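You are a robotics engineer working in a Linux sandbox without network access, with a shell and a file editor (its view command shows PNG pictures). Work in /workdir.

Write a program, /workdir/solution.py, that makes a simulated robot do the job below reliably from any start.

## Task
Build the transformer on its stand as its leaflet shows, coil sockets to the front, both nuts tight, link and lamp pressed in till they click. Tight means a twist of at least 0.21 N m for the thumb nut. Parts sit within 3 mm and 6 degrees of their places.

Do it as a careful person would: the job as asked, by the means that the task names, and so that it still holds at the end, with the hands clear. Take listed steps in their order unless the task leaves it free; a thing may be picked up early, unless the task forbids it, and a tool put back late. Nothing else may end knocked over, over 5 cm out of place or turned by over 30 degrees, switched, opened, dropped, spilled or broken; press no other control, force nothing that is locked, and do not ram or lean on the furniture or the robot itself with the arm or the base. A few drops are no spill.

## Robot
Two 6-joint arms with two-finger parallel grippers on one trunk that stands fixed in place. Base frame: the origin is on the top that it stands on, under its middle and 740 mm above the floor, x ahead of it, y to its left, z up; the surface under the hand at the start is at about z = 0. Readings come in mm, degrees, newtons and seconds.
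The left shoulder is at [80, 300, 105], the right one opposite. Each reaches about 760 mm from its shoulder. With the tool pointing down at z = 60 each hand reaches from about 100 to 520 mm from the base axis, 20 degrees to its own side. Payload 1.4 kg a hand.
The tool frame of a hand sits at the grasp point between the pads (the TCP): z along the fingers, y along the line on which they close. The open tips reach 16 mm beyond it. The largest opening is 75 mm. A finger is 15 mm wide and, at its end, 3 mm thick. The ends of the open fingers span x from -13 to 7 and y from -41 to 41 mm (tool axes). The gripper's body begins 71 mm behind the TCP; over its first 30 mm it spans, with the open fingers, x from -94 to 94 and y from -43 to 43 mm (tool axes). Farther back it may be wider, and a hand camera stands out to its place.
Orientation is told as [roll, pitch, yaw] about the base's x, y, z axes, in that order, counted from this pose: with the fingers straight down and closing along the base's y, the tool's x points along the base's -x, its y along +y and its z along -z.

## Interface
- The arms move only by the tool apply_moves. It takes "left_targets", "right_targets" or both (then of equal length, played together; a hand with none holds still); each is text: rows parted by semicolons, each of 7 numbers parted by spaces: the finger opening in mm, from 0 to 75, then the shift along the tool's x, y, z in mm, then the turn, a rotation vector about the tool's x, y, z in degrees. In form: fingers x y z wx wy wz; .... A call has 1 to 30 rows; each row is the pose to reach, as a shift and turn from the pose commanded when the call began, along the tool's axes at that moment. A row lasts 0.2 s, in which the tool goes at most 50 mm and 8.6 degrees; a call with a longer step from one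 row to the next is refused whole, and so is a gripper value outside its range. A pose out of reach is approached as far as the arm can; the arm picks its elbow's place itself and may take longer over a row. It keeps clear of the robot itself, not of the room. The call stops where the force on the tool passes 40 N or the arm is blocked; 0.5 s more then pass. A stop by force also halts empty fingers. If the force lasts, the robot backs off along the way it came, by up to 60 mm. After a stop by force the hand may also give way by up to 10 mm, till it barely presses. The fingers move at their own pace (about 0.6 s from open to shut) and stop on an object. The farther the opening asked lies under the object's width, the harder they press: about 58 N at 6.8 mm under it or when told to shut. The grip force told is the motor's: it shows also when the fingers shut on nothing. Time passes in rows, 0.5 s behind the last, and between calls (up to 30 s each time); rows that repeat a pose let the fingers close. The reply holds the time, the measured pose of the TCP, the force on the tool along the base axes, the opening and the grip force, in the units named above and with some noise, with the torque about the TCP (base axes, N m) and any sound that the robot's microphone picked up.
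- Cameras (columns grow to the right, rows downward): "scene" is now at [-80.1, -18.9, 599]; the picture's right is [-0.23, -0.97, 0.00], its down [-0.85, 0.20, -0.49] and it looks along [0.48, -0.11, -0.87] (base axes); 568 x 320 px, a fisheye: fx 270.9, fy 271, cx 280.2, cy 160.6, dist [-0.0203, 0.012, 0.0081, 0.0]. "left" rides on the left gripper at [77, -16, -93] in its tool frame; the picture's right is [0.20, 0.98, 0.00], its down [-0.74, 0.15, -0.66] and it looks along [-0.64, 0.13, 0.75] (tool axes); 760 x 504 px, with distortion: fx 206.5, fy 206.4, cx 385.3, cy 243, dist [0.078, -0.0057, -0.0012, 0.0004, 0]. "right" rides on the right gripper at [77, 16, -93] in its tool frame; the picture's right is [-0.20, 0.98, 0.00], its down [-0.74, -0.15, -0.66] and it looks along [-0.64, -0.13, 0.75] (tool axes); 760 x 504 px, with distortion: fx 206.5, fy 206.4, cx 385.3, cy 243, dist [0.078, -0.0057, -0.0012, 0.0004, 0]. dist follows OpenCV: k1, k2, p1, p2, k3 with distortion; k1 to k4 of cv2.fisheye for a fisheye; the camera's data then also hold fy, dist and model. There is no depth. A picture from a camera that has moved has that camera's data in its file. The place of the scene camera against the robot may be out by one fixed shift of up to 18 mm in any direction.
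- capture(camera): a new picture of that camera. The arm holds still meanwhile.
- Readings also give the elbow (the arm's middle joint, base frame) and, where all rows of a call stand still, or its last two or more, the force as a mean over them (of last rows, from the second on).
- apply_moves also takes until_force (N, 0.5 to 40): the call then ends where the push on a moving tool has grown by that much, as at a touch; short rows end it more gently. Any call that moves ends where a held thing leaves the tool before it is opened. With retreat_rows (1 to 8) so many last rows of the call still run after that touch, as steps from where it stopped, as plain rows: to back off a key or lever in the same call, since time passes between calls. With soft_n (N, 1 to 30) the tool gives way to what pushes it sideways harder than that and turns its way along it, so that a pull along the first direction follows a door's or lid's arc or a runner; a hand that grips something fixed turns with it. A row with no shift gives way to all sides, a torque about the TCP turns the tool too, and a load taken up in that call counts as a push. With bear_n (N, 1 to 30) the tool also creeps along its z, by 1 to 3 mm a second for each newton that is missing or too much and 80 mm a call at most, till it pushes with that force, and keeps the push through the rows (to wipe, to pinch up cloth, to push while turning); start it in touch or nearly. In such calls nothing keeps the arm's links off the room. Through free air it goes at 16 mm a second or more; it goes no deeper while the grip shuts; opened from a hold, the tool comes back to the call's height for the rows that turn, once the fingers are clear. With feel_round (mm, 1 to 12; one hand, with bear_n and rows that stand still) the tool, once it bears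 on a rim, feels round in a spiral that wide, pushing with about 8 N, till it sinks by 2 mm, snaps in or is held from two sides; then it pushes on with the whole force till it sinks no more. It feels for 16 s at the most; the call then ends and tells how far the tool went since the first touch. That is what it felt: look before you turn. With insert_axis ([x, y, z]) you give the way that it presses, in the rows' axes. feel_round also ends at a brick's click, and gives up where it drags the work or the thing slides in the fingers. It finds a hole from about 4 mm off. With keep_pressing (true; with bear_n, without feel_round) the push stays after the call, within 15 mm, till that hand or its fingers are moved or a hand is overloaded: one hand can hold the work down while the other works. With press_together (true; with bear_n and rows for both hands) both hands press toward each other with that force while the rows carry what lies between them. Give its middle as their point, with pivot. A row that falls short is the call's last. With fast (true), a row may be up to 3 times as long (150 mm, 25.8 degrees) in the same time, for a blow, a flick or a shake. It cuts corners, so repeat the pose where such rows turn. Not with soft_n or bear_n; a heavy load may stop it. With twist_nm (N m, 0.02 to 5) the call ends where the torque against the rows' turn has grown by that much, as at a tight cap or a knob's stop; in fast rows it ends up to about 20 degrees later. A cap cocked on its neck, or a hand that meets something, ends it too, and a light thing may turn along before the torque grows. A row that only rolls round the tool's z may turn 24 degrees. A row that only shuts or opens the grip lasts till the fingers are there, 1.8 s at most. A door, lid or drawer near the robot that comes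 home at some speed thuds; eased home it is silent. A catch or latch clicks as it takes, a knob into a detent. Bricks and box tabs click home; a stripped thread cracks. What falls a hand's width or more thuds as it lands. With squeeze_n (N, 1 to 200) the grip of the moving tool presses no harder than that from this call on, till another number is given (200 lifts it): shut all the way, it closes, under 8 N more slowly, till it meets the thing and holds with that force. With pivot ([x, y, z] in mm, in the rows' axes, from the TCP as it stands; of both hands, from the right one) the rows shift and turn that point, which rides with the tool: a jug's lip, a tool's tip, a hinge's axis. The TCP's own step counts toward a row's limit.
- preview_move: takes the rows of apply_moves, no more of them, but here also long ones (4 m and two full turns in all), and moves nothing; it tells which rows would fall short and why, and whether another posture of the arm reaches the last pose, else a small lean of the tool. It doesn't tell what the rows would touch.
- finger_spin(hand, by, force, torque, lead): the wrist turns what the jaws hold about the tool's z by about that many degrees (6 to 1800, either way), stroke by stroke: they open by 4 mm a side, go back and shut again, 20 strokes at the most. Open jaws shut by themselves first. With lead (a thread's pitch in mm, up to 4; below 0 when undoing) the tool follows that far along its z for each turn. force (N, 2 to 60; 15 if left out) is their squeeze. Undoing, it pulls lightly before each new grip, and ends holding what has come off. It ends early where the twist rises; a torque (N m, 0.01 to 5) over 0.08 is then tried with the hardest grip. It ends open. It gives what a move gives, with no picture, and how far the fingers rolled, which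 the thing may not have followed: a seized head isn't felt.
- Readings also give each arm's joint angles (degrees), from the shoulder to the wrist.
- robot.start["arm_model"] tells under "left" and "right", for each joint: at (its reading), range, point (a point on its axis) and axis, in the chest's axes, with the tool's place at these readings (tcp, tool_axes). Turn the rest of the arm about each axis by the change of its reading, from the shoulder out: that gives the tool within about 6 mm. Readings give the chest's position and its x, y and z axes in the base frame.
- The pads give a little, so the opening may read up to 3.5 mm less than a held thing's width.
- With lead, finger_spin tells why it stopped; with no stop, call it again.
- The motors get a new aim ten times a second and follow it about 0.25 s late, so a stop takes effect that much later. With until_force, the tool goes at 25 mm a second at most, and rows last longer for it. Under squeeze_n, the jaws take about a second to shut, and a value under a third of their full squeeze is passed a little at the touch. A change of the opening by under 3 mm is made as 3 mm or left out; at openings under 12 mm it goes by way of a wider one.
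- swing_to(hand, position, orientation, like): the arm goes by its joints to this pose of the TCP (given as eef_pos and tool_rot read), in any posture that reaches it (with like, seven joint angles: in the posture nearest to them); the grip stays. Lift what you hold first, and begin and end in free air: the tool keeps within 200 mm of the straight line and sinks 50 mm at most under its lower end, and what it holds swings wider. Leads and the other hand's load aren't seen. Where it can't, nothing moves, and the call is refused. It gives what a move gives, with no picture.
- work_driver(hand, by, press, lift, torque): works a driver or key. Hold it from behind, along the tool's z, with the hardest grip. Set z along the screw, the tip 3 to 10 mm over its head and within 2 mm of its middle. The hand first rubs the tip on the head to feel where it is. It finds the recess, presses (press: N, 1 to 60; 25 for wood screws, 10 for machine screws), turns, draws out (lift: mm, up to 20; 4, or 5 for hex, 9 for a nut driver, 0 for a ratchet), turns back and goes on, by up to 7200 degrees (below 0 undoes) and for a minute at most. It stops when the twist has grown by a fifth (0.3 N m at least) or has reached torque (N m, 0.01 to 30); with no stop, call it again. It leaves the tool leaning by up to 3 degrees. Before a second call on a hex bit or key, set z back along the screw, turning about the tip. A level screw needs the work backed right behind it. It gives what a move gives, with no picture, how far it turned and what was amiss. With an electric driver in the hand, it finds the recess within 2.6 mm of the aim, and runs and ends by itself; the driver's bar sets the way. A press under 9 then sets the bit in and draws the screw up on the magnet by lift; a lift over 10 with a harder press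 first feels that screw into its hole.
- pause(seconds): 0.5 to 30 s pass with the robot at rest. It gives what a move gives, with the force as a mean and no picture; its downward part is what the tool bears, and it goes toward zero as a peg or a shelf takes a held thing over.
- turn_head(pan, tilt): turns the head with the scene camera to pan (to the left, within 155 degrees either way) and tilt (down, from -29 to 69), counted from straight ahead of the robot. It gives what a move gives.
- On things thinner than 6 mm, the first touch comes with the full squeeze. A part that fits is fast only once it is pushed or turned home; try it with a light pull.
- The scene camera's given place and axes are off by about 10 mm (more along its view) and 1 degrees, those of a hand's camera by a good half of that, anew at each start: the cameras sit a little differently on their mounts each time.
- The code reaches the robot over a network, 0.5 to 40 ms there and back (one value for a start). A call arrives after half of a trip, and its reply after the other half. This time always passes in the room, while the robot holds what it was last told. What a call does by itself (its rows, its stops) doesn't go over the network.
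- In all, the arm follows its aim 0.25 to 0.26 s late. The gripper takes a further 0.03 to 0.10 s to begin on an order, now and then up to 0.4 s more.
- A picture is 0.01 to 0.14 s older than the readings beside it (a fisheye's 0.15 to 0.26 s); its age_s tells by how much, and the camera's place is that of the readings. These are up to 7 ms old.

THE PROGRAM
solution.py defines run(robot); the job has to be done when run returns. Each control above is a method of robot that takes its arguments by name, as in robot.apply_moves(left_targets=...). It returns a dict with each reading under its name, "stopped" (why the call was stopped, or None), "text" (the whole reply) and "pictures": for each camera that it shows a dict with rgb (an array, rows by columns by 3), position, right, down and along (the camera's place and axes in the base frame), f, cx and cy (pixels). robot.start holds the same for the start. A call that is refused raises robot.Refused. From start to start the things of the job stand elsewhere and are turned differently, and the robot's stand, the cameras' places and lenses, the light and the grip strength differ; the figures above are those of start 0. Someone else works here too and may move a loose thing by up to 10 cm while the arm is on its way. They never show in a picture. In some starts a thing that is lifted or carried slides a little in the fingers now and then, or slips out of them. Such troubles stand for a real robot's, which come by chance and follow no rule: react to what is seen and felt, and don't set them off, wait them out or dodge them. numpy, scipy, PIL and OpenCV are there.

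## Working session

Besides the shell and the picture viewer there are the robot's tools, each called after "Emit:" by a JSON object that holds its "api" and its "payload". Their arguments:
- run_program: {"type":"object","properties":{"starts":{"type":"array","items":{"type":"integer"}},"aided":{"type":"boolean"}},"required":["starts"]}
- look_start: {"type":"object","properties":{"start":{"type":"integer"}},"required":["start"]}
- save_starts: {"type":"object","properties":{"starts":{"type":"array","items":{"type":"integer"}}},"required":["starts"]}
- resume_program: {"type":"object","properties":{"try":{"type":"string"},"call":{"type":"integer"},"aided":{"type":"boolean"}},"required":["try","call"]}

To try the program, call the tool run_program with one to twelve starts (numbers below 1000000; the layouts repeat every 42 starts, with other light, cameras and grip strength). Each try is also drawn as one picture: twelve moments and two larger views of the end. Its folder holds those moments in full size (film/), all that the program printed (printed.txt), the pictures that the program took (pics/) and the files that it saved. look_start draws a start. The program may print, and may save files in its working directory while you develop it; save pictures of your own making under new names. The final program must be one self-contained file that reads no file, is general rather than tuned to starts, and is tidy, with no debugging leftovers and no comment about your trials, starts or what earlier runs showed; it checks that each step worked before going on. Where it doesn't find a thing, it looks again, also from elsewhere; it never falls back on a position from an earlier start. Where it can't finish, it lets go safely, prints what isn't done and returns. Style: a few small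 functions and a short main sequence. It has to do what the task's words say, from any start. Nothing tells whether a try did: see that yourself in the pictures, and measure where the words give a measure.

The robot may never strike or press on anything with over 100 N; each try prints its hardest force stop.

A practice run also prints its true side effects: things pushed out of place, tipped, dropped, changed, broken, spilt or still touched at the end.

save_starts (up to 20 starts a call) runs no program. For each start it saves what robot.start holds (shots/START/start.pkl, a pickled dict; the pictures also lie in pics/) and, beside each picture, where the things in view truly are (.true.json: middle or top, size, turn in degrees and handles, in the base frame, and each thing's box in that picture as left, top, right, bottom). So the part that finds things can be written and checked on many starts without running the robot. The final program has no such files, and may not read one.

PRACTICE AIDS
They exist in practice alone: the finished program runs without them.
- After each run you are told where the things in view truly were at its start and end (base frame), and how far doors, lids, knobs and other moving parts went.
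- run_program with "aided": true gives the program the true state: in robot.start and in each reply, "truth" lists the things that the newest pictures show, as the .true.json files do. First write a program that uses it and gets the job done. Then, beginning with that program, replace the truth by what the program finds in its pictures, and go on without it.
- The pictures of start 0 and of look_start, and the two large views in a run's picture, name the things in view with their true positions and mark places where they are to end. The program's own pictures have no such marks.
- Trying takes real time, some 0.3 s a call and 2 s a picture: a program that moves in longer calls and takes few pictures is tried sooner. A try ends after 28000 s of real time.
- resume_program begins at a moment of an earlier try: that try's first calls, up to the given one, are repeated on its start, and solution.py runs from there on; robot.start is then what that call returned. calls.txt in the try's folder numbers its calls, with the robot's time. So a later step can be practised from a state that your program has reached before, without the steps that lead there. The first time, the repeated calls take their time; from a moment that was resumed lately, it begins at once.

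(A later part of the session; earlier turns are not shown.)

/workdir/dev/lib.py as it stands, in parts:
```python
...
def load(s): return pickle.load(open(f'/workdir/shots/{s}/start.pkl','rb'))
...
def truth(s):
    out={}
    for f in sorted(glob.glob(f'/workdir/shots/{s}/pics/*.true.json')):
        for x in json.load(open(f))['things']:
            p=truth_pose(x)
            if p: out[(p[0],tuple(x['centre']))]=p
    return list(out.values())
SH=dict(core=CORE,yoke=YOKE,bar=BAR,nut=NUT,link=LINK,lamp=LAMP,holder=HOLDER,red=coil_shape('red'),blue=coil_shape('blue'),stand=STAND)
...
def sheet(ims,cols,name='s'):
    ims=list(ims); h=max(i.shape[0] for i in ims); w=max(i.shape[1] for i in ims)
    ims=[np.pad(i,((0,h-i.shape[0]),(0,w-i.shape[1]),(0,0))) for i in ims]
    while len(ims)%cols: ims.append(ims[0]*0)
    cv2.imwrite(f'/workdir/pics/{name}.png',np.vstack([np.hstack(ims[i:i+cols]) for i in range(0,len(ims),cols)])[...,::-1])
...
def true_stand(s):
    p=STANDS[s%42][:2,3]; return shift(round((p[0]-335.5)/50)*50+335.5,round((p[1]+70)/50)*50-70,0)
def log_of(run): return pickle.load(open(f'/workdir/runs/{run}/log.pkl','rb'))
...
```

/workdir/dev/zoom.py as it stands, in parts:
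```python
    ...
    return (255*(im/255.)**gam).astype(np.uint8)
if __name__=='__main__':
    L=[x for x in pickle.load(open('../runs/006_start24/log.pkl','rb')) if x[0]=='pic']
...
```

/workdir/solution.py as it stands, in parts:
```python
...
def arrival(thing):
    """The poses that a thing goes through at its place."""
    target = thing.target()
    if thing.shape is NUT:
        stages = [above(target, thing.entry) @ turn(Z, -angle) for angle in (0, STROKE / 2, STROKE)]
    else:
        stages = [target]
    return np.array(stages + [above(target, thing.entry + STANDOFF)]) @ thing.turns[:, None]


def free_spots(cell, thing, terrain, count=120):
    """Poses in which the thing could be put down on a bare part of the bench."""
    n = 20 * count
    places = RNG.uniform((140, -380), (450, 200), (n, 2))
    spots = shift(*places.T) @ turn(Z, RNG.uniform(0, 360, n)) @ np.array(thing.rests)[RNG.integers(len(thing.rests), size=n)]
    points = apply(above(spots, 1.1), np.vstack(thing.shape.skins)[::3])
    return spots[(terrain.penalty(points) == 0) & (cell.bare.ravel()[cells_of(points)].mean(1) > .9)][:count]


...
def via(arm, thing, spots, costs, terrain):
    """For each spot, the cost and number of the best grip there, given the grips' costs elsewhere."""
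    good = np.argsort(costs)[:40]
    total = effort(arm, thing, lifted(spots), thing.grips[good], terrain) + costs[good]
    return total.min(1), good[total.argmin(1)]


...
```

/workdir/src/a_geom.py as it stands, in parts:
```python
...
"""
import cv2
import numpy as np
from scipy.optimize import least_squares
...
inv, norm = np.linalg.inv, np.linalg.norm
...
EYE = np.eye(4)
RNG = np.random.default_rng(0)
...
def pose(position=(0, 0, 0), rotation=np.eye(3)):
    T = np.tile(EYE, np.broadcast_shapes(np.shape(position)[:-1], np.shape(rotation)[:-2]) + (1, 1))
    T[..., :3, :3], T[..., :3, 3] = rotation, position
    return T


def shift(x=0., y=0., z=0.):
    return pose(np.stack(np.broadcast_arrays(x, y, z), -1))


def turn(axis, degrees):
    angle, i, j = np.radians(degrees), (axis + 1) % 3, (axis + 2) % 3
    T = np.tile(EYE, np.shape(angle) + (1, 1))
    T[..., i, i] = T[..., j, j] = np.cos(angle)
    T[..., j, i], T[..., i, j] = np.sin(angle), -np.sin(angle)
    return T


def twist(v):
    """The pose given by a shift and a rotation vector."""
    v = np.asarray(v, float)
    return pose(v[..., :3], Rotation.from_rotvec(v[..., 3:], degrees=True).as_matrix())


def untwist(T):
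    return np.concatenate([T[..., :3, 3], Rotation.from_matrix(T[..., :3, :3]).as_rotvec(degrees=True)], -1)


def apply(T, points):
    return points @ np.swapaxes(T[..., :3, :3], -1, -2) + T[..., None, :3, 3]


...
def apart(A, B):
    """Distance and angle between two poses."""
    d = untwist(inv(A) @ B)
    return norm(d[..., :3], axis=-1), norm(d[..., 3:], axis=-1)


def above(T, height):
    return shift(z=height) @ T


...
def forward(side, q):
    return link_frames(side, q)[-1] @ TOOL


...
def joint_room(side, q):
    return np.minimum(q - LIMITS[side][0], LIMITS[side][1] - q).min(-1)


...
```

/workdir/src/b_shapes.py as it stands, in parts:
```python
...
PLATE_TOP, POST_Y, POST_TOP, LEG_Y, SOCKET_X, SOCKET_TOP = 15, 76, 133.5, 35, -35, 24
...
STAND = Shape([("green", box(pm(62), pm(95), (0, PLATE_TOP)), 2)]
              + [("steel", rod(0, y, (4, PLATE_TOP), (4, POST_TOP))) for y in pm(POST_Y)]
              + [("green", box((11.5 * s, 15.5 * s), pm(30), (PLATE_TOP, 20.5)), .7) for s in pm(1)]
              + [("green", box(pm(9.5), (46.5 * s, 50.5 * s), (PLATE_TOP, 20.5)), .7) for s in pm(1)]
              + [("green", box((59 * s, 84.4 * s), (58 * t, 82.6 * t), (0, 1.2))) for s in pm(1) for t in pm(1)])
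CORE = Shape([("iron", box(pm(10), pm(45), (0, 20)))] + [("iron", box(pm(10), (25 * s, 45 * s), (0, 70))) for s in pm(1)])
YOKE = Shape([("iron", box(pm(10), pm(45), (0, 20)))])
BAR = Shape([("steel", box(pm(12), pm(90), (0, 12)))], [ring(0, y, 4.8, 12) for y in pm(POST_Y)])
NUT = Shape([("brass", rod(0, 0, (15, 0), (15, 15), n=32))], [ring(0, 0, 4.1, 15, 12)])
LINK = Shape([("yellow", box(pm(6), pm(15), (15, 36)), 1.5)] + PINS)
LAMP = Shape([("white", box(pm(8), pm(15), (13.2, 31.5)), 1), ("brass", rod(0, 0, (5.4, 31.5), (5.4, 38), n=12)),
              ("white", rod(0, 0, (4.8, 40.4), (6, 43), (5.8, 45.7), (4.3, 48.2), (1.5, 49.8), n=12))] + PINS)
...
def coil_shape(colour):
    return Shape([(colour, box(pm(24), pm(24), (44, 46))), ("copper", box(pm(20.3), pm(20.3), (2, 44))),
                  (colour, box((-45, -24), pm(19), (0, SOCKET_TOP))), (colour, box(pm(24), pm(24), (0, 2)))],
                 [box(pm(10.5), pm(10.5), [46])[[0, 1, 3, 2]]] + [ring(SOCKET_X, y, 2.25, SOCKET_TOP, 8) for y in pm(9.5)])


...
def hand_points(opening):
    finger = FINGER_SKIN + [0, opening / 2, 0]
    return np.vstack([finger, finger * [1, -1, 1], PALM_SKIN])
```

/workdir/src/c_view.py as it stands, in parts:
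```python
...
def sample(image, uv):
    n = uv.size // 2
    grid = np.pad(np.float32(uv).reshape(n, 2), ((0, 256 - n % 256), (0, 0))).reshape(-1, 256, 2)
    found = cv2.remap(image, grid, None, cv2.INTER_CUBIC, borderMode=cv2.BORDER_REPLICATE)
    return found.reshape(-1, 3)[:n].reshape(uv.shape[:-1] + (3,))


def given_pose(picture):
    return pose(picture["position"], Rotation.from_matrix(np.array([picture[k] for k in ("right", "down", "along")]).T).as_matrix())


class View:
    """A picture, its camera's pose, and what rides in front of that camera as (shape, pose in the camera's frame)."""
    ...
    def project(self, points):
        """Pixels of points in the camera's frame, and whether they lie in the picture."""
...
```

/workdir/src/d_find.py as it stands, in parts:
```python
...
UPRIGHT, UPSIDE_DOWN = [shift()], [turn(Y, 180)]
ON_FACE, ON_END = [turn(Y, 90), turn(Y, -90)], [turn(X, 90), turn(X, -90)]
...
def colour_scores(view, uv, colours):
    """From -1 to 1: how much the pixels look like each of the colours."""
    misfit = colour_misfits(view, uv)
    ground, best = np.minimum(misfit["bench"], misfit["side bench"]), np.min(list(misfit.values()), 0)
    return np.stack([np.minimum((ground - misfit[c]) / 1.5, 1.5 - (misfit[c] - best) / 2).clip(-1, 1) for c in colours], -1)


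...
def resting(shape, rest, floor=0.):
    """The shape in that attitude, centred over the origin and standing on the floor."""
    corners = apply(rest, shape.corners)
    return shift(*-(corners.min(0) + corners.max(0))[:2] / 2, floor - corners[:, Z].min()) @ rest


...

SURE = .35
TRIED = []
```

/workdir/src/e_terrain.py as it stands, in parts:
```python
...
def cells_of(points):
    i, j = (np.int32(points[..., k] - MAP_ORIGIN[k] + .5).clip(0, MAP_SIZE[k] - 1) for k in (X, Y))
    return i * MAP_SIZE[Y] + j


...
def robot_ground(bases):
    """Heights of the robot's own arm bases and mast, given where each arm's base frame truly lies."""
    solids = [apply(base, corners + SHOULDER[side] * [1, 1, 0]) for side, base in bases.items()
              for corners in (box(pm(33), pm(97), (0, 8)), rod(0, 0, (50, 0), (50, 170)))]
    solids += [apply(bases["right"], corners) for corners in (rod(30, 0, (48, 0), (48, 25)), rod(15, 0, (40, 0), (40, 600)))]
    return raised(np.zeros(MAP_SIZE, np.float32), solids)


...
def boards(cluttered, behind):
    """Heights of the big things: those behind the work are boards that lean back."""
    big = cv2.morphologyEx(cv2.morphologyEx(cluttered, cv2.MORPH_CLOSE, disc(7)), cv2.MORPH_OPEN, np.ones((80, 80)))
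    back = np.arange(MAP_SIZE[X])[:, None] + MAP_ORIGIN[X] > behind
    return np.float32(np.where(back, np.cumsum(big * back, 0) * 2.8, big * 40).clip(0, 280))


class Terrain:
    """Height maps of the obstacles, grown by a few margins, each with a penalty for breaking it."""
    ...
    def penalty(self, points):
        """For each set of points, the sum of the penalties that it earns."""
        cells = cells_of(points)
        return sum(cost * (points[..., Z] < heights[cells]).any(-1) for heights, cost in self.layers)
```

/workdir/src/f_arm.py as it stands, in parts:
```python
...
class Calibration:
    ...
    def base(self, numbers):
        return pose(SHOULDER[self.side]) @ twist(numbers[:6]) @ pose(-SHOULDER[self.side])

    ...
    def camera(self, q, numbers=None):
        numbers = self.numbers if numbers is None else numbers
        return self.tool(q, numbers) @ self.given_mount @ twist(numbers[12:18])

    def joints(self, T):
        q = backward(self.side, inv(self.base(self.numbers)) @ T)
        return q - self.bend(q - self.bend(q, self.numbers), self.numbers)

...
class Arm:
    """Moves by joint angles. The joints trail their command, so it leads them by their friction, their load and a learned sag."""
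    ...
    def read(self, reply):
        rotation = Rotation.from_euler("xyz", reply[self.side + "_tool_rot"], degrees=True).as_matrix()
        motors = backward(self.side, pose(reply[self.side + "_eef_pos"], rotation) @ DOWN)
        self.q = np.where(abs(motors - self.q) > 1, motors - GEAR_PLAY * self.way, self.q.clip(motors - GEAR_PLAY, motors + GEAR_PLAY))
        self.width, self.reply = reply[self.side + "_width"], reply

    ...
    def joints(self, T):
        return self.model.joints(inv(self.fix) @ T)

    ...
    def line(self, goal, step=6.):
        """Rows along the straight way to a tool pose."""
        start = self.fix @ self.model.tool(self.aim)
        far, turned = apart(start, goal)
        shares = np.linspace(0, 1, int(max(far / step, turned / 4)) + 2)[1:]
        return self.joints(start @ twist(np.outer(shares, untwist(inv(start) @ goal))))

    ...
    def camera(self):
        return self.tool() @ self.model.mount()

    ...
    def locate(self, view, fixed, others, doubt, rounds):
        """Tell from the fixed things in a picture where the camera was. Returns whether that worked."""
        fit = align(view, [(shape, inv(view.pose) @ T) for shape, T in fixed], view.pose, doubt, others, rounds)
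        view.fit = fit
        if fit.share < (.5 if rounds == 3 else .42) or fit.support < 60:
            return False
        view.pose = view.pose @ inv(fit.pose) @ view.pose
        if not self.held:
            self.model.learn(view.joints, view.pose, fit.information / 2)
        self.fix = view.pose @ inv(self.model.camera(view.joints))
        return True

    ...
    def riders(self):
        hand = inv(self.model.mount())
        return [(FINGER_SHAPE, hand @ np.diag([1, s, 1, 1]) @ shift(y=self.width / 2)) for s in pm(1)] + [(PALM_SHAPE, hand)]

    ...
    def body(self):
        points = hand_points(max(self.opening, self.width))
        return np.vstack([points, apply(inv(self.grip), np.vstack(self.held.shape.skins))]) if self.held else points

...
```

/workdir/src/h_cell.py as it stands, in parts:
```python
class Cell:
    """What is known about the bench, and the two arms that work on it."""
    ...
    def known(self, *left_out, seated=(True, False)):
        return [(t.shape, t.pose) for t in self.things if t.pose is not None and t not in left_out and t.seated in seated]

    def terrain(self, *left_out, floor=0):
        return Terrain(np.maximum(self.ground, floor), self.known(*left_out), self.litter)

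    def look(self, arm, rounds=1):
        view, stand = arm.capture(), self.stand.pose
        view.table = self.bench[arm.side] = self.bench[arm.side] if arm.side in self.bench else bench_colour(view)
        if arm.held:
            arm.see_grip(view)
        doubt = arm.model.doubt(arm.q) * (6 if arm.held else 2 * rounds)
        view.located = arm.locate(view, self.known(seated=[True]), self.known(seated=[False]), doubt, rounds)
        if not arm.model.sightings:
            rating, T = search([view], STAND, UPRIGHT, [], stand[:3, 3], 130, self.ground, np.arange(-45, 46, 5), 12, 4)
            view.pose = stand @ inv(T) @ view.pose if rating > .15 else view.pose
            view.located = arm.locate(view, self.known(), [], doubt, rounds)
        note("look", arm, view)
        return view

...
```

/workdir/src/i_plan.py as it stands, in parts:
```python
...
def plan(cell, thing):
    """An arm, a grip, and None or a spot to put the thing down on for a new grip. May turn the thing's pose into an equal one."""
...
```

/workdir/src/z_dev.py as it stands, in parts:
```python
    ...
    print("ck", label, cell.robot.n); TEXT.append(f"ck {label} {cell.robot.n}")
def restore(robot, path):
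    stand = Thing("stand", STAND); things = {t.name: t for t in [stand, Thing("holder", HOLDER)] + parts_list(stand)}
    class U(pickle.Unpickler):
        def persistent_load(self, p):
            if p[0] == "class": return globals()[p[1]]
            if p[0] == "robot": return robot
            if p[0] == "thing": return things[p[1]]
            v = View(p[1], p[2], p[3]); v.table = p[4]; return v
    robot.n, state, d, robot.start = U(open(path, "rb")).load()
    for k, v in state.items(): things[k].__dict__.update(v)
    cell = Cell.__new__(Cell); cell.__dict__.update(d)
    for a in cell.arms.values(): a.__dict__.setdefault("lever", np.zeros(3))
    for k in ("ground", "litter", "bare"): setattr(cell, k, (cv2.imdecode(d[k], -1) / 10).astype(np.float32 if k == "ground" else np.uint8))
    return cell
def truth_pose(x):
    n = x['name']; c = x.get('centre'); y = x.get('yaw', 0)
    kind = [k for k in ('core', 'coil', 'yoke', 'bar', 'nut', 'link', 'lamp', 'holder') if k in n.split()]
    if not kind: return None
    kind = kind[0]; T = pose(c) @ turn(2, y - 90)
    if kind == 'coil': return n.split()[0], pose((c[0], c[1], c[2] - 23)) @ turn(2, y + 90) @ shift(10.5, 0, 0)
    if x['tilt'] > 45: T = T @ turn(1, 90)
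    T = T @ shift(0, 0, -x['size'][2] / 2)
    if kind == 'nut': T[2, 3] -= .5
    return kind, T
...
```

View /workdir/pics/s.png

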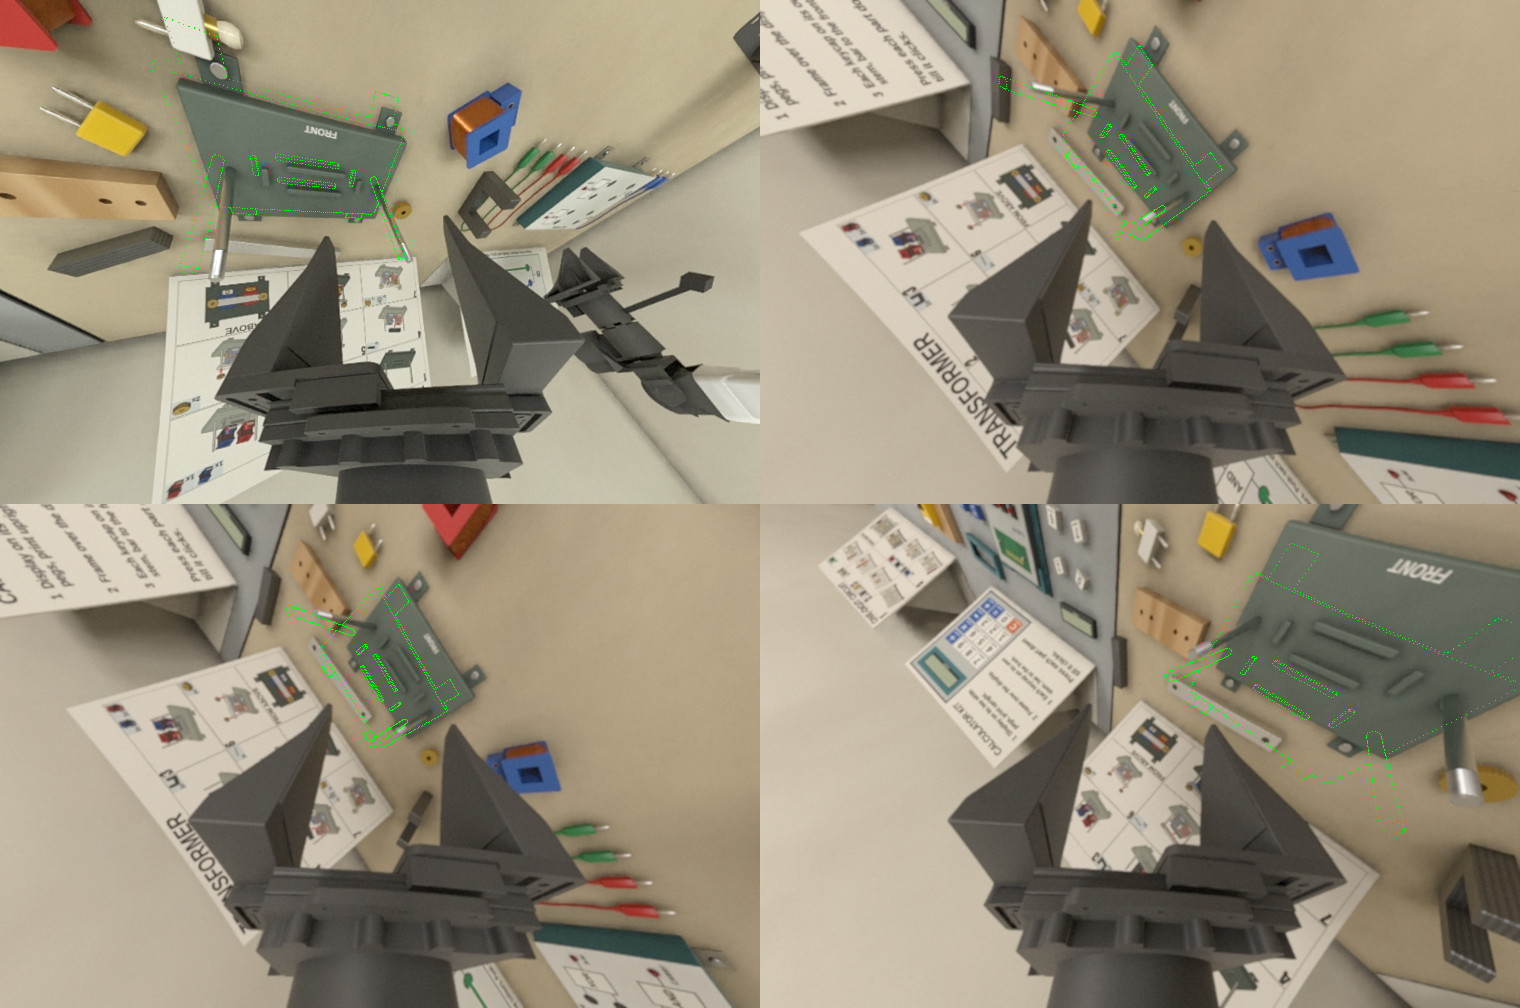

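```bash
cd /workdir; python - <<'E'
p='src/d_find.py'; s=open(p).read()
s=s.replace('''

SURE = .35
''','''

def onto_green(view, stand, covariance):
    """The camera pose, within the given doubt, that lays the stand's plate best on the green in the picture."""
    pixels = np.moveaxis(np.mgrid[:view.rgb.shape[0], :view.rgb.shape[1]][::-1], 0, -1)
    green = colour_scores(view, pixels, ["green"] * 3) * view.open[..., None]
    grid = np.mgrid[-84:85:7, -119:120:7, :1].reshape(3, -1).T + [0, 0, PLATE_TOP]
    depth = STAND.depth(grid - [0, 0, 1])
    points, sign = apply(stand, grid[abs(depth - 6) > 6]), np.where(depth < 0, 1, -1)[abs(depth - 6) > 6]
    mean, doubt = np.zeros(6), 2 * covariance
    for _ in range(10):
        tries = RNG.multivariate_normal(mean, doubt, 400)
        uv, seen = view.project(apply(inv(view.pose @ twist(tries)), points))
        score = (sample(np.float32(green), uv)[..., 0] * seen) @ sign - (tries @ inv(covariance) * tries).sum(1)
        best = tries[np.argsort(-score)[:40]]
        mean, doubt = best.mean(0), .8 * np.cov(best.T) + .2 * doubt
    return view.pose @ twist(mean)


SURE = .35
''')
open(p,'w').write(s)
E
cat > dev/w1.py <<'E'
from lib import *
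import lib
lib.note=lambda *a:0
for run in sys.argv[1:]:
    L=[l for l in log_of(run) if l[0]=='look']; s=int(run.split('start')[1])
    class R: start=load(s%42)
    ends=[l for l in log_of(run) if l[0]=='end']
    S=ends[0][1] if ends else [p for n,p in L[0][12] if n=='stand'][0]
    for side in ('right','left'):
        out=[]; t0=time.time()
        for l in [l for l in L[:16] if l[1]==side and l[6]>70]:
            a=Arm(R,side); a.q=l[5]; a.model.given_mount=inv(forward(side,a.q))@given_pose(l[2])
            v=View(l[2],a.camera(),a.riders()); v.table=l[4]; v.joints=a.q; P=v.pose; D=a.model.doubt(a.q)
            v.pose=onto_green(v,S,D); G=v.pose
            ok=a.locate(v,[(STAND,S)],[],D/2,3)
            d=untwist(inv(P)@v.pose); m=np.sqrt(d@inv(D)@d)
            out.append(f'{v.fit.share:.2f}/{v.fit.support:.0f}/{m:.1f}'+('' if ok else '!')+('' if not(ok and l[8]) or apart(v.pose,l[3])[0]<4 else f'D{apart(v.pose,l[3])[0]:.0f}'))
        if out: print(run,side,' '.join(out),round((time.time()-t0)/len(out),1))
E
cd dev; export OMP_NUM_THREADS=1 OPENBLAS_NUM_THREADS=1; python w1.py 017_start{7,9,5,11,40,36} 010_start1 > o1.txt 2>&1 & python w1.py 009_start{18,21,31,6} 010_start{3,5,36} > o2.txt 2>&1; wait; cat o1.txt o2.txt
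```

```text
017_start7 right 0.72/475/1.5D280 0.69/380/1.5 0.62/375/1.3 2.6
017_start9 right 0.69/368/2.0 0.78/446/1.9 0.62/422/2.0 0.76/448/2.0 0.73/472/1.8 0.69/303/1.4D4 0.72/296/1.5 0.73/339/1.8 2.4
017_start9 left 0.61/339/2.8 0.61/280/2.8 0.44/287/3.3! 0.53/322/2.9 0.53/281/2.9 0.55/290/2.9 0.64/367/2.9 2.4
017_start5 right 0.72/429/2.9 0.72/305/2.4 0.69/332/2.6 0.46/234/3.0! 0.69/408/2.7 0.67/464/2.7 0.72/434/2.4 0.77/391/2.6D4 2.1
017_start5 left 0.63/338/2.0 0.66/347/1.9D7 0.61/334/2.1 0.75/444/2.1 0.67/434/2.2 0.66/224/1.9D4 0.78/281/2.2 2.8
017_start11 right 0.68/421/0.9 0.62/332/1.1 0.59/322/1.0 0.67/399/1.0 0.53/347/1.2 0.66/299/1.0 0.67/268/0.8D4 0.69/336/1.0 2.6
017_start11 left 0.62/437/1.3 0.57/294/1.3 0.70/458/1.3 0.71/417/1.2 0.68/362/1.2 0.65/343/1.3 0.76/230/1.0 2.5
017_start40 right 0.75/417/1.2 0.75/348/1.0 0.79/346/0.9 0.66/408/0.8 0.73/412/0.9 0.81/371/1.1 0.66/381/1.2 0.81/308/1.2 2.3
017_start40 left 0.70/399/0.8 0.50/306/1.1 0.56/311/1.5 0.73/274/1.3 0.66/405/1.0 0.67/344/1.0 0.75/387/1.0 2.6
017_start36 right 0.76/481/1.6 0.66/394/1.8 0.73/393/1.4 0.68/278/2.1 0.76/301/1.6 0.69/450/1.5 0.75/363/1.3 0.68/424/1.7 2.2
010_start1 left 0.62/312/2.2 0.66/316/2.3 0.65/244/2.3 0.51/282/2.2 0.57/326/2.1D224 0.69/315/2.4 0.74/319/2.2 2.7
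009_start18 right 0.69/428/1.7 0.67/351/1.7 0.62/344/1.6 0.54/331/1.4 0.66/331/1.6 0.66/311/1.7 0.64/350/1.6 0.71/397/1.7 2.6
009_start18 left 0.57/270/2.5D23 0.56/288/2.3 0.63/268/2.1 0.21/123/4.0! 0.68/387/2.7D19 0.60/331/2.6 0.60/340/2.5 2.8
009_start21 right 0.68/399/1.8 0.58/324/1.8 0.55/305/2.1 0.59/408/1.8 0.72/361/1.9 0.75/293/1.9 0.60/431/1.8 0.66/383/1.9 2.6
009_start21 left 0.60/372/2.3 0.62/298/1.6 0.56/351/1.6 0.58/325/2.0 0.58/368/2.1 0.39/153/3.5! 0.64/333/2.2 2.5
009_start31 right 0.71/415/1.4D9 0.64/359/1.3 0.57/312/1.2 0.64/405/1.4 0.81/429/1.4 0.77/400/1.7 0.60/371/1.2 0.25/151/4.0! 2.7
009_start31 left 0.56/296/2.1 0.61/390/2.4 0.47/222/3.4! 0.65/349/2.3 0.53/304/2.4 0.60/371/2.3 0.61/248/2.0 2.7
009_start6 right 0.72/492/1.3 0.73/382/1.3 0.72/454/1.1 0.71/379/1.3 0.72/415/1.5 0.72/375/1.4 0.74/291/1.3 0.74/306/1.5 2.8
009_start6 left 0.70/418/2.2D17 0.57/317/1.7D10 0.72/309/1.7D10 0.76/416/2.1D11 0.72/402/2.2D13 0.25/162/3.6! 0.61/299/1.8D9 2.4
010_start3 right 0.57/261/1.8 0.61/263/2.3 0.63/368/1.6 0.68/324/1.8 0.50/337/2.8! 0.67/393/1.8 0.60/379/1.5 0.53/336/1.3 2.3
010_start3 left 0.70/436/1.6 0.66/293/1.5 0.57/356/1.4 0.69/309/1.6 0.62/348/1.6 0.68/413/1.5 0.66/345/1.3 3.0
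010_start5 right 0.73/351/3.0 0.73/304/2.6 0.61/328/2.6 0.67/332/2.4 0.77/317/2.5 0.69/209/2.5 0.65/363/2.5 0.61/378/2.9 2.2
010_start5 left 0.66/420/2.0 0.77/301/2.2 0.67/363/2.0 0.66/347/1.8 0.73/457/1.9 0.75/354/2.0 0.79/388/2.0 2.1
010_start36 right 0.71/425/1.7 0.69/336/1.7 0.76/393/1.3 0.67/401/1.6 0.69/467/1.6 0.68/363/1.4 0.72/352/1.8 0.72/421/1.7 2.5
010_start36 left 0.63/367/1.7 0.70/339/1.6 0.69/293/1.6 0.65/355/1.7 0.60/342/1.8 0.64/355/1.6 0.71/329/1.6 2.2
```

```bash
cd /workdir; cat >> dev/lib.py <<'E'
def cell_of(run,label):
    g=globals(); src=open('/workdir/src/z_dev.py').read(); 
    if 'restore' not in g:
        exec(src[src.index('def restore'):src.index('def truth_pose')],g)
    class R: pass
    return restore(R,f'/workdir/runs/{run}/ck_{label}.pkl')
def note(*a): pass
E
cd dev; python - <<'E'
from lib import *
c=cell_of('017_start11','core'); t=c.parts[1]
arm,g,spot=plan(c,t); T=t.pose@g; print(arm.side,T[:3,3],T[:3,:3], arm.q)
ter=c.terrain(); arm.opening=58
for h in (0,10,20,45,60,90):
    P=apply(above(T,h),hand_points(75)); cells=cells_of(P); bad=P[:,2]<ter.layers[1][0][cells]
    print(h,ter.penalty(P),ter.penalty(apply(above(T,h),hand_points(58))),P[bad][:2],arm.model.joints(above(T,h)))
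print(arm.model.base(arm.model.numbers)[:3,3],arm.width)
E
```

```text
right [ 180.77 -256.5    41.56] [[ 0.72 -0.69 -0.09]
 [-0.68 -0.72  0.09]
 [-0.13 -0.   -0.99]] [-60.07 -10.05  85.12  78.23  -0.15  -0.1 ]
0 1040 40 [[  97.1  -260.55  111.64]
 [ 101.97 -265.17  110.76]] [  31.87  -35.16  146.78   70.46   -7.11 -102.93]
10 1040 40 [[  97.1  -260.55  121.64]
 [ 101.97 -265.17  120.76]] [  31.83  -35.49  144.62   72.96   -7.11 -102.96]
20 1040 10 [[  97.1  -260.55  131.64]
 [ 101.97 -265.17  130.76]] [  31.8   -35.68  142.42   75.36   -7.1  -103.  ]
45 1040 10 [[  97.1  -260.55  156.64]
 [ 101.97 -265.17  155.76]] [  31.71  -35.68  136.74   81.05   -7.1  -103.08]
60 1040 10 [[  97.1  -260.55  171.64]
 [ 101.97 -265.17  170.76]] [  31.66  -35.38  133.21   84.29   -7.1  -103.14]
90 10 2 [] [  31.56  -34.22  125.87   90.5    -7.09 -103.24]
[ 9.45 -2.6  -0.51] 74.9
```

```bash
cd /workdir; python - <<'E'
p='src/h_cell.py'; s=open(p).read()
a=s.index("        doubt = arm.model.doubt(arm.q) * (6"); b=s.index('        note("look"')
s=s[:a]+'''        doubt = arm.model.doubt(arm.q) * (6 if arm.held else 2 * rounds)
        if len(arm.model.sightings) < 2:
            view.pose, doubt = onto_green(view, stand, doubt / 3), doubt / 12
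        view.located = arm.locate(view, self.known(seated=[True]), self.known(seated=[False]), doubt, rounds)
        if not view.located:
            view.pose = arm.camera()
'''+s[b:]
open(p,'w').write(s)
p='src/f_arm.py'; s=open(p).read()
s=s.replace("hand_points(max(self.opening, self.width))","hand_points(self.width if self.held else self.opening)")
s=s.replace("if fit.share < (.5 if rounds == 3 else .42) or fit.support < 60:","if fit.share < (.54 if rounds == 3 else .42) or fit.support < 60 * rounds:")
open(p,'w').write(s)
E
cat > dev/w2.py <<'E'
from lib import *
ims=[]
for s in map(int,sys.argv[1:]):
    S=true_stand(s); im=np.full((560,860,3),235,np.uint8)
    px=lambda P:np.int32(np.c_[260-P[:,1],600-P[:,0]]*8)
    g=robot_ground({'left':EYE,'right':EYE}); 
    for i,j in np.argwhere(g[::3,::3]>0)*3:
        x,y=i-250,j-900
        if 40<x<600 and -600<y<260: im[600-x-2:600-x+1,260-y:260-y+3]=120 if g[i,j]>30 else 190
    col=dict(core=(60,60,60),yoke=(90,90,90),bar=(150,150,170),nut=(180,140,0),link=(240,200,0),lamp=(255,120,255),holder=(200,150,100),red=(220,0,0),blue=(0,0,220),stand=(60,120,80))
    for k,T in [('stand',S)]+truth(s):
        for _,c in SH[k].solids: cv2.fillConvexPoly(im,cv2.convexHull(px(apply(T,c))),col[k],cv2.LINE_AA,3)
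    cv2.line(im,(int(260-S[1,3]-170),int(600-S[0,3]-189)),(int(260-S[1,3]+170),int(600-S[0,3]-189)),(0,0,0),2)
    cv2.putText(im,str(s),(10,50),0,1.6,(0,0,0),3); ims.append(cv2.resize(im,None,fx=.55,fy=.55,interpolation=cv2.INTER_AREA))
sheet(ims,4)
E
cd dev; python w2.py 0 1 2 3 4 8 12 15 16 18 21 23 26 33 35 13 20 27 28 39
```

```text
(no output)
```

View /workdir/pics/s.png

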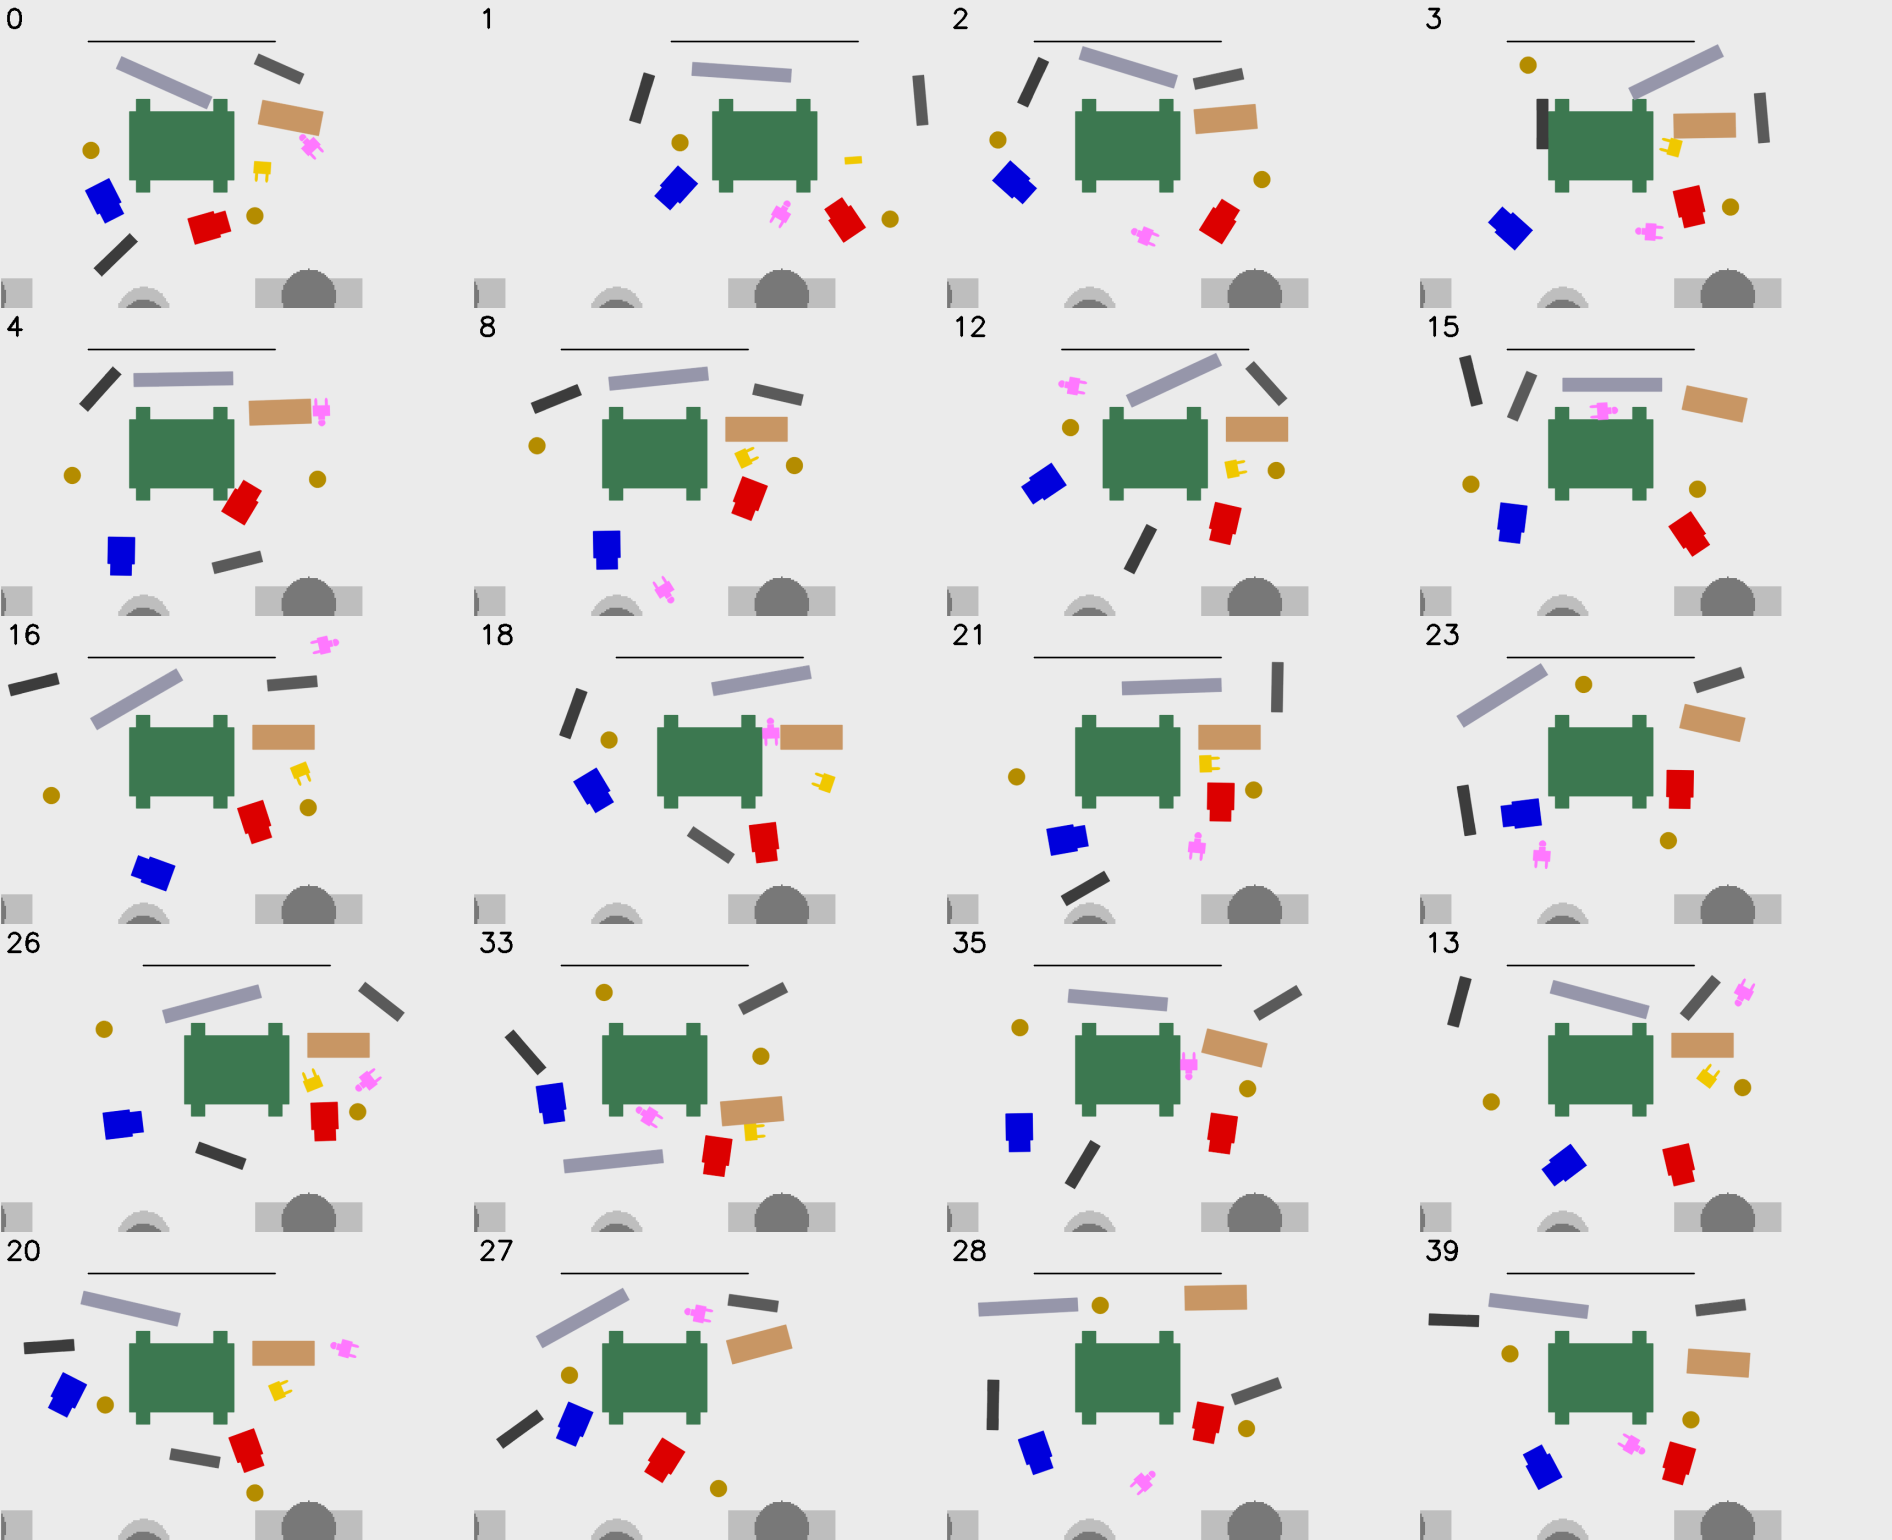

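```bash
cd /workdir; cp -r src dev/old/src_1720; cat > src/g_things.py <<'E'


# ---------------------------------------------------------------- the things of the job

PAD = np.array([(x, 0, z) for x in np.arange(-19.5, 7) for z in np.arange(-19.5, 16) if x > .9 * z - 20])


class Hold:
    """Grips (tool poses on a shape) for pinches given as (centre, closing axis); the slighter a grip, the more it costs."""

    def __init__(self, shape, width, pinches, clearance=10, cost=0):
        self.width, self.opening, self.hand = width, width + clearance, np.float32(hand_points(width + clearance))
        across = {X: turn(Z, 90), Y: EYE, Z: turn(X, 90)}
        ways = turn(Y, np.arange(0, 360, 7.5))[:, None, None] @ turn(Z, [[0], [180]]) @ shift(z=-np.array([0, 4, 8, 10.5, 12.5, 14.5, 17]))
        grips = np.vstack([shift(*centre) @ across[axis] @ ways.reshape(-1, 4, 4) for centre, axis in pinches])
        near = hand_points(width + 4)[::2]
        grips = grips[[shape.depth(apply(T, near)).min() > 1.2 for T in grips]]
        touch = np.array([shape.depth(apply(T, PAD + [0, width / 2 - .8, 0])) < 0 for T in grips])
        centres = touch @ PAD / (touch.sum(1, keepdims=True) + 1e-9)
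        firm = (touch * norm(PAD - centres[:, None], axis=-1)).sum(1) ** (1 / 3)
        lever = abs(apply(grips, centres[:, None])[:, 0] - shape.middle)[:, Y] * abs(grips[:, X, Y])
        keep = firm > .55 * firm.max()
        self.grips, self.costs = grips[keep], (cost + 25 * (1 - firm / firm.max()) + (lever / 8) ** 2)[keep]


class Thing:
    """A part goes to its place on its mate; it comes down over the last entry mm and must fit at span mm to either side."""

    def __init__(self, name, shape, rests=UPRIGHT, mate=None, place=EYE, entry=0., span=0., holds=(), turns=(0, 180), mass=0.):
        self.name, self.shape, self.mate, self.place, self.entry, self.span = name, shape, mate, place, entry, span
        self.rests, self.turns, self.mass = [resting(shape, rest) for rest in rests], turn(Z, turns), mass
        self.holds = [Hold(shape, *hold) for hold in holds]
        self.pose, self.seated, self.handy = None, False, False

    def target(self):
        return (self.mate.pose if self.mate.seated else self.mate.target()) @ self.place


def parts_list(stand):
    """The parts in the order of the leaflet."""
    core = Thing("core", CORE, UPRIGHT + ON_FACE[:1], stand, shift(z=15.5), 5.5, 30, [(20, [((0, LEG_Y, 60), Y), ((0, 0, 10), X)])], mass=.55)
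    red, blue = (Thing(colour + " coil", coil_shape(colour), UPRIGHT, core, shift(0, y, 20), 50, 14, [(48, [((0, 0, 42), X), ((0, 0, 42), Y)])], [0], .22)
                 for colour, y in (("red", LEG_Y), ("blue", -LEG_Y)))
    yoke = Thing("yoke", YOKE, UPRIGHT, core, shift(z=70), 0, 20, [(20, [((0, 0, 10), X)])], mass=.27)
    bar = Thing("clamp bar", BAR, UPRIGHT, stand, shift(z=105.5), 28.5, POST_Y, [(24, [((0, y, 6), X) for y in (0, 30, 55)])], mass=.13)
    nuts = [Thing(side + " nut", NUT, UPRIGHT, stand, shift(0, y, 117.5), 16.5, 0, [(30, [((0, 0, 7.5), Y)])], range(0, 360, 15), .05)
            for side, y in (("left", POST_Y), ("right", -POST_Y))]
    link = Thing("link", LINK, ON_FACE[:1], red, shift(SOCKET_X, 0, SOCKET_TOP - 15), 15, 9.5,
                 [(30, [((0, 0, 26), Y)]), (30, [((0, 0, 26), Y)], 6, 15), (21, [((0, 0, 25.5), Z)], 8, 15)])
    lamp = Thing("lamp", LAMP, ON_FACE[:1], blue, shift(SOCKET_X, 0, SOCKET_TOP - 13.2), 13.2, 9.5,
                 [(30, [((0, 0, 22.5), Y)]), (30, [((0, 0, 22.5), Y)], 6, 15), (18.3, [((6, 13, 22.35), Z)], 8, 30)])
    return [core, red, blue, yoke, bar, *nuts, link, lamp]
E
cat > src/i_plan.py <<'E'


# ---------------------------------------------------------------- choosing a hand and a grip

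LIFT, STANDOFF, STROKE, EASY = 45., 12., 80., 60.
LEANS = shift(z=10) @ turn(X, [0, -10, 10]) @ shift(z=-10)
Plan = namedtuple("Plan", "cost arm hold grip lean pose spot")


def effort(arm, hold, stages, grips, terrain):
    """Cost of holding a thing through each series of poses (rows; the last pose is in free air) by each grip (columns)."""
    tools = stages[:, None] @ grips[:, None]
    cost = np.where(tools[:, :, 0, Z, Z] < -.15, 10 * (1 + tools[:, :, 0, Z, Z]), np.inf)
    ok = np.isfinite(cost)
    room = joint_room(arm.side, arm.model.joints(tools[ok])).min(-1)
    cost[ok] += np.where(room > 2, 25 * np.exp(-room.clip(0) / 8), np.inf)
    ok = np.isfinite(cost)
    cost[ok] += np.concatenate([terrain.penalty(apply(np.float32(part[:, :-1]), hold.hand)).max(-1, initial=0)
                                for part in np.array_split(tools[ok], 1 + ok.sum() // 100)])
    return np.where(cost < 1000, cost, np.inf)


def lifted(poses):
    return np.stack([poses, above(poses, 25), above(poses, LIFT)], 1)


def arrival(thing):
    """The poses that a thing goes through at its place."""
    target = thing.target()
    stages = target @ turn(Z, [0, -STROKE / 2, -STROKE] if thing.shape is NUT else [0])
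    if thing.shape is NUT:
        stages = np.vstack([stages, above(stages, 9)])
    return np.vstack([stages, [above(target, thing.entry + STANDOFF)]]) @ thing.turns[:, None]


def free_spots(cell, thing, terrain, count=200):
    """Poses in which the thing could be put down on a bare part of the bench."""
    n = 20 * count
    places = RNG.uniform((140, -420), (450, 200), (n, 2))
    spots = shift(*places.T) @ turn(Z, RNG.uniform(0, 360, n)) @ np.array(thing.rests)[RNG.integers(len(thing.rests), size=n)]
    points = apply(above(spots, 1.1), np.vstack(thing.shape.skins)[::3])
    return spots[(terrain.penalty(points) == 0) & (cell.bare.ravel()[cells_of(points)].mean(1) > .9)][:count]


def via(arm, hold, spots, costs, terrain):
    """For each spot, the cost and number of the best grip there, given the grips' costs elsewhere."""
    good = np.argsort(costs)[:40]
    total = effort(arm, hold, lifted(spots), hold.grips[good], terrain) + costs[good]
    return total.min(1), good[total.argmin(1)]


def onward(cell, thing, spots):
    """For each spot, what it will cost to take the thing from there to its place."""
    terrain, hold = cell.terrain(thing, turn_of=thing), thing.holds[0]
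    return np.min([via(arm, hold, spots, effort(arm, hold, arrival(thing), hold.grips, terrain).min(0) + hold.costs, terrain)[0]
                   for arm in cell.arms.values()], 0)


def plan(cell, thing, terrain, direct=True):
    """The best way to pick a thing up, for its place or else for a spot from which it can be taken there by a new grip."""
    plans, poses, picks = [], thing.pose @ thing.turns, []
    for arm, hold in product(cell.arms.values(), thing.holds):
        cost = np.vstack([effort(arm, hold, lifted(poses), hold.grips @ lean, terrain) + hold.costs + 20 * (k > 0) for k, lean in enumerate(LEANS)])
        picks.append((arm, hold, cost.min(0), *np.divmod(cost.argmin(0), len(poses))))
    for arm, hold, cost, lean, first in picks if direct else []:
        put = effort(arm, hold, arrival(thing), hold.grips, terrain)
        k = (cost + put.min(0)).argmin()
        last = thing.turns[put[:, k].argmin()]
        plans.append(Plan(cost[k] + put[:, k].min(), arm, hold, last @ hold.grips[k], LEANS[lean[k]], poses[first[k]] @ inv(last), None))
    if not any(p.cost < EASY for p in plans):
        spots = free_spots(cell, thing, cell.terrain(thing))
        rest = np.minimum(onward(cell, thing, spots), 500)
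        for arm, hold, cost, lean, first in picks:
            cost, grips = via(arm, hold, spots, cost, terrain)
            best = (cost + rest).argmin()
            k = grips[best]
            plans.append(Plan(cost[best] + rest[best], arm, hold, hold.grips[k], LEANS[lean[k]], poses[first[k]], spots[best]))
    best = min(plans, key=lambda p: p.cost)
    note("plan", thing.name, best.cost.round(), best.arm.side, thing.holds.index(best.hold), best.grip[:3, 1:].T.ravel(), untwist(best.lean)[3], None if best.spot is None else best.spot[:2, 3])
    return best
E
python - <<'E'
p='src/a_geom.py'; s=open(p).read()
s=s.replace('import cv2\n','from collections import namedtuple\nfrom itertools import product\n\nimport cv2\n'); open(p,'w').write(s)
p='src/h_cell.py'; s=open(p).read()
s=s.replace('''    def terrain(self, *left_out, floor=0):
        return Terrain(np.maximum(self.ground, floor), self.known(*left_out), self.litter)
''','''    def terrain(self, *left_out, floor=0, turn_of=None):
        """The obstacles as they are, or as they will be when a certain part has its turn."""
        due = [t for t in self.parts[:self.parts.index(turn_of)] if not t.seated] if turn_of else []
        return Terrain(np.maximum(self.ground, floor), self.known(*left_out, *due) + [(t.shape, t.target()) for t in due], self.litter)
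''')
open(p,'w').write(s)
E
cat > dev/v6.py <<'E'
from lib import *
def show(t,p):
    if not np.isfinite(p.cost): return 'FAIL'
    return f"{p.cost:.0f}{p.arm.side[0]}"+('' if p.hold is t.holds[0] else f'h{t.holds.index(p.hold)}')+('L' if abs(p.lean[1,2])>.01 else '')+('' if p.spot is None else 'R')
def make(s):
    class R: start=load(s)
    Cell.find_stand=lambda self: true_stand(s)
    c=Cell(R); c.bare=c.bare+1; S=c.stand.pose
    if S[1,3]<-220: del c.arms['left']
    c.ground=np.maximum(robot_ground(dict(left=EYE,right=EYE)),boards(((np.arange(1050)[:,None]-250>S[0,3]+189)&(np.arange(1800)-900>S[1,3]-170)).astype(np.uint8),S[0,3]+150))
    for k,T in truth(s):
        t=next(t for t in c.things if k in t.name.split() and t.pose is None); t.pose=T
    return c
if __name__=='__main__':
  for s in map(int,sys.argv[1:]):
    c=make(s); t0=time.time(); line=[]
    for i,t in enumerate(c.parts):
        for u in c.parts[i+1:]:
            if u.pose is None or u.handy or u in c.parts[1:4]+c.parts[5:7]: continue
            p=plan(c,u,c.terrain(u,turn_of=u))
            if p.cost<90: u.handy=True; continue
            e=plan(c,u,c.terrain(u),False)
            if e.cost<p.cost-15: u.pose=e.spot; u.handy=True; line.append(f'EARLY{i} {u.name} {show(u,p)}>{show(u,e)}')
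        if t.pose is not None:
            p=plan(c,t,c.terrain(t))
            if p.cost>60 or show(t,p)[-1] not in 'lrR' or 'L' in show(t,p) or 'h' in show(t,p): line.append(f'{t.name} {show(t,p)}')
        t.pose=t.target(); t.seated=True
    print(s,'; '.join(line),round(time.time()-t0),flush=True)
E
cd dev; export OMP_NUM_THREADS=1 OPENBLAS_NUM_THREADS=1; python v6.py 0 1 2 3 4 8 12 15 16 18 > o1.txt 2>&1 & python v6.py 21 23 26 33 35 13 20 27 28 39 > o2.txt 2>&1; wait; cat o1.txt o2.txt
```

```text
Still running in the background as job /tmp/bash_jobs.1000/17805651a5b7 (pid 4190).
```

```bash
cd /workdir/dev; cat o1.txt o2.txt; ps aux | grep v6 | head -3
```

```text
0 clamp bar 532lR; lamp 77rR 49
1 lamp 61rLR 14
2 clamp bar 101rL 48
3 link 76rh2LR 26
4 lamp FAIL 74
8 link 49rh2R 28
12  29
15 lamp FAIL 79
16 clamp bar 540rR; lamp 60rL 59
18 lamp FAIL 74
21 link 52rh2R 21
23 red coil 47lL; clamp bar 568lR 43
26  27
33 blue coil 36rL; clamp bar 64r; link FAIL; lamp 76rR 74
35 lamp FAIL 78
13 clamp bar 98rL 59
20 clamp bar 516lR 59
27 clamp bar 99rL; lamp 53lL 49
28 clamp bar 131rL 56
39 clamp bar 518lR 57
root        62  0.0  0.0      0     0 ?        I<   13:59   0:00 [kworker/R-ipv6_addrconf]
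agent     4326  0.0  0.0   4320  2660 ?        S    17:54   0:00 grep v6
```

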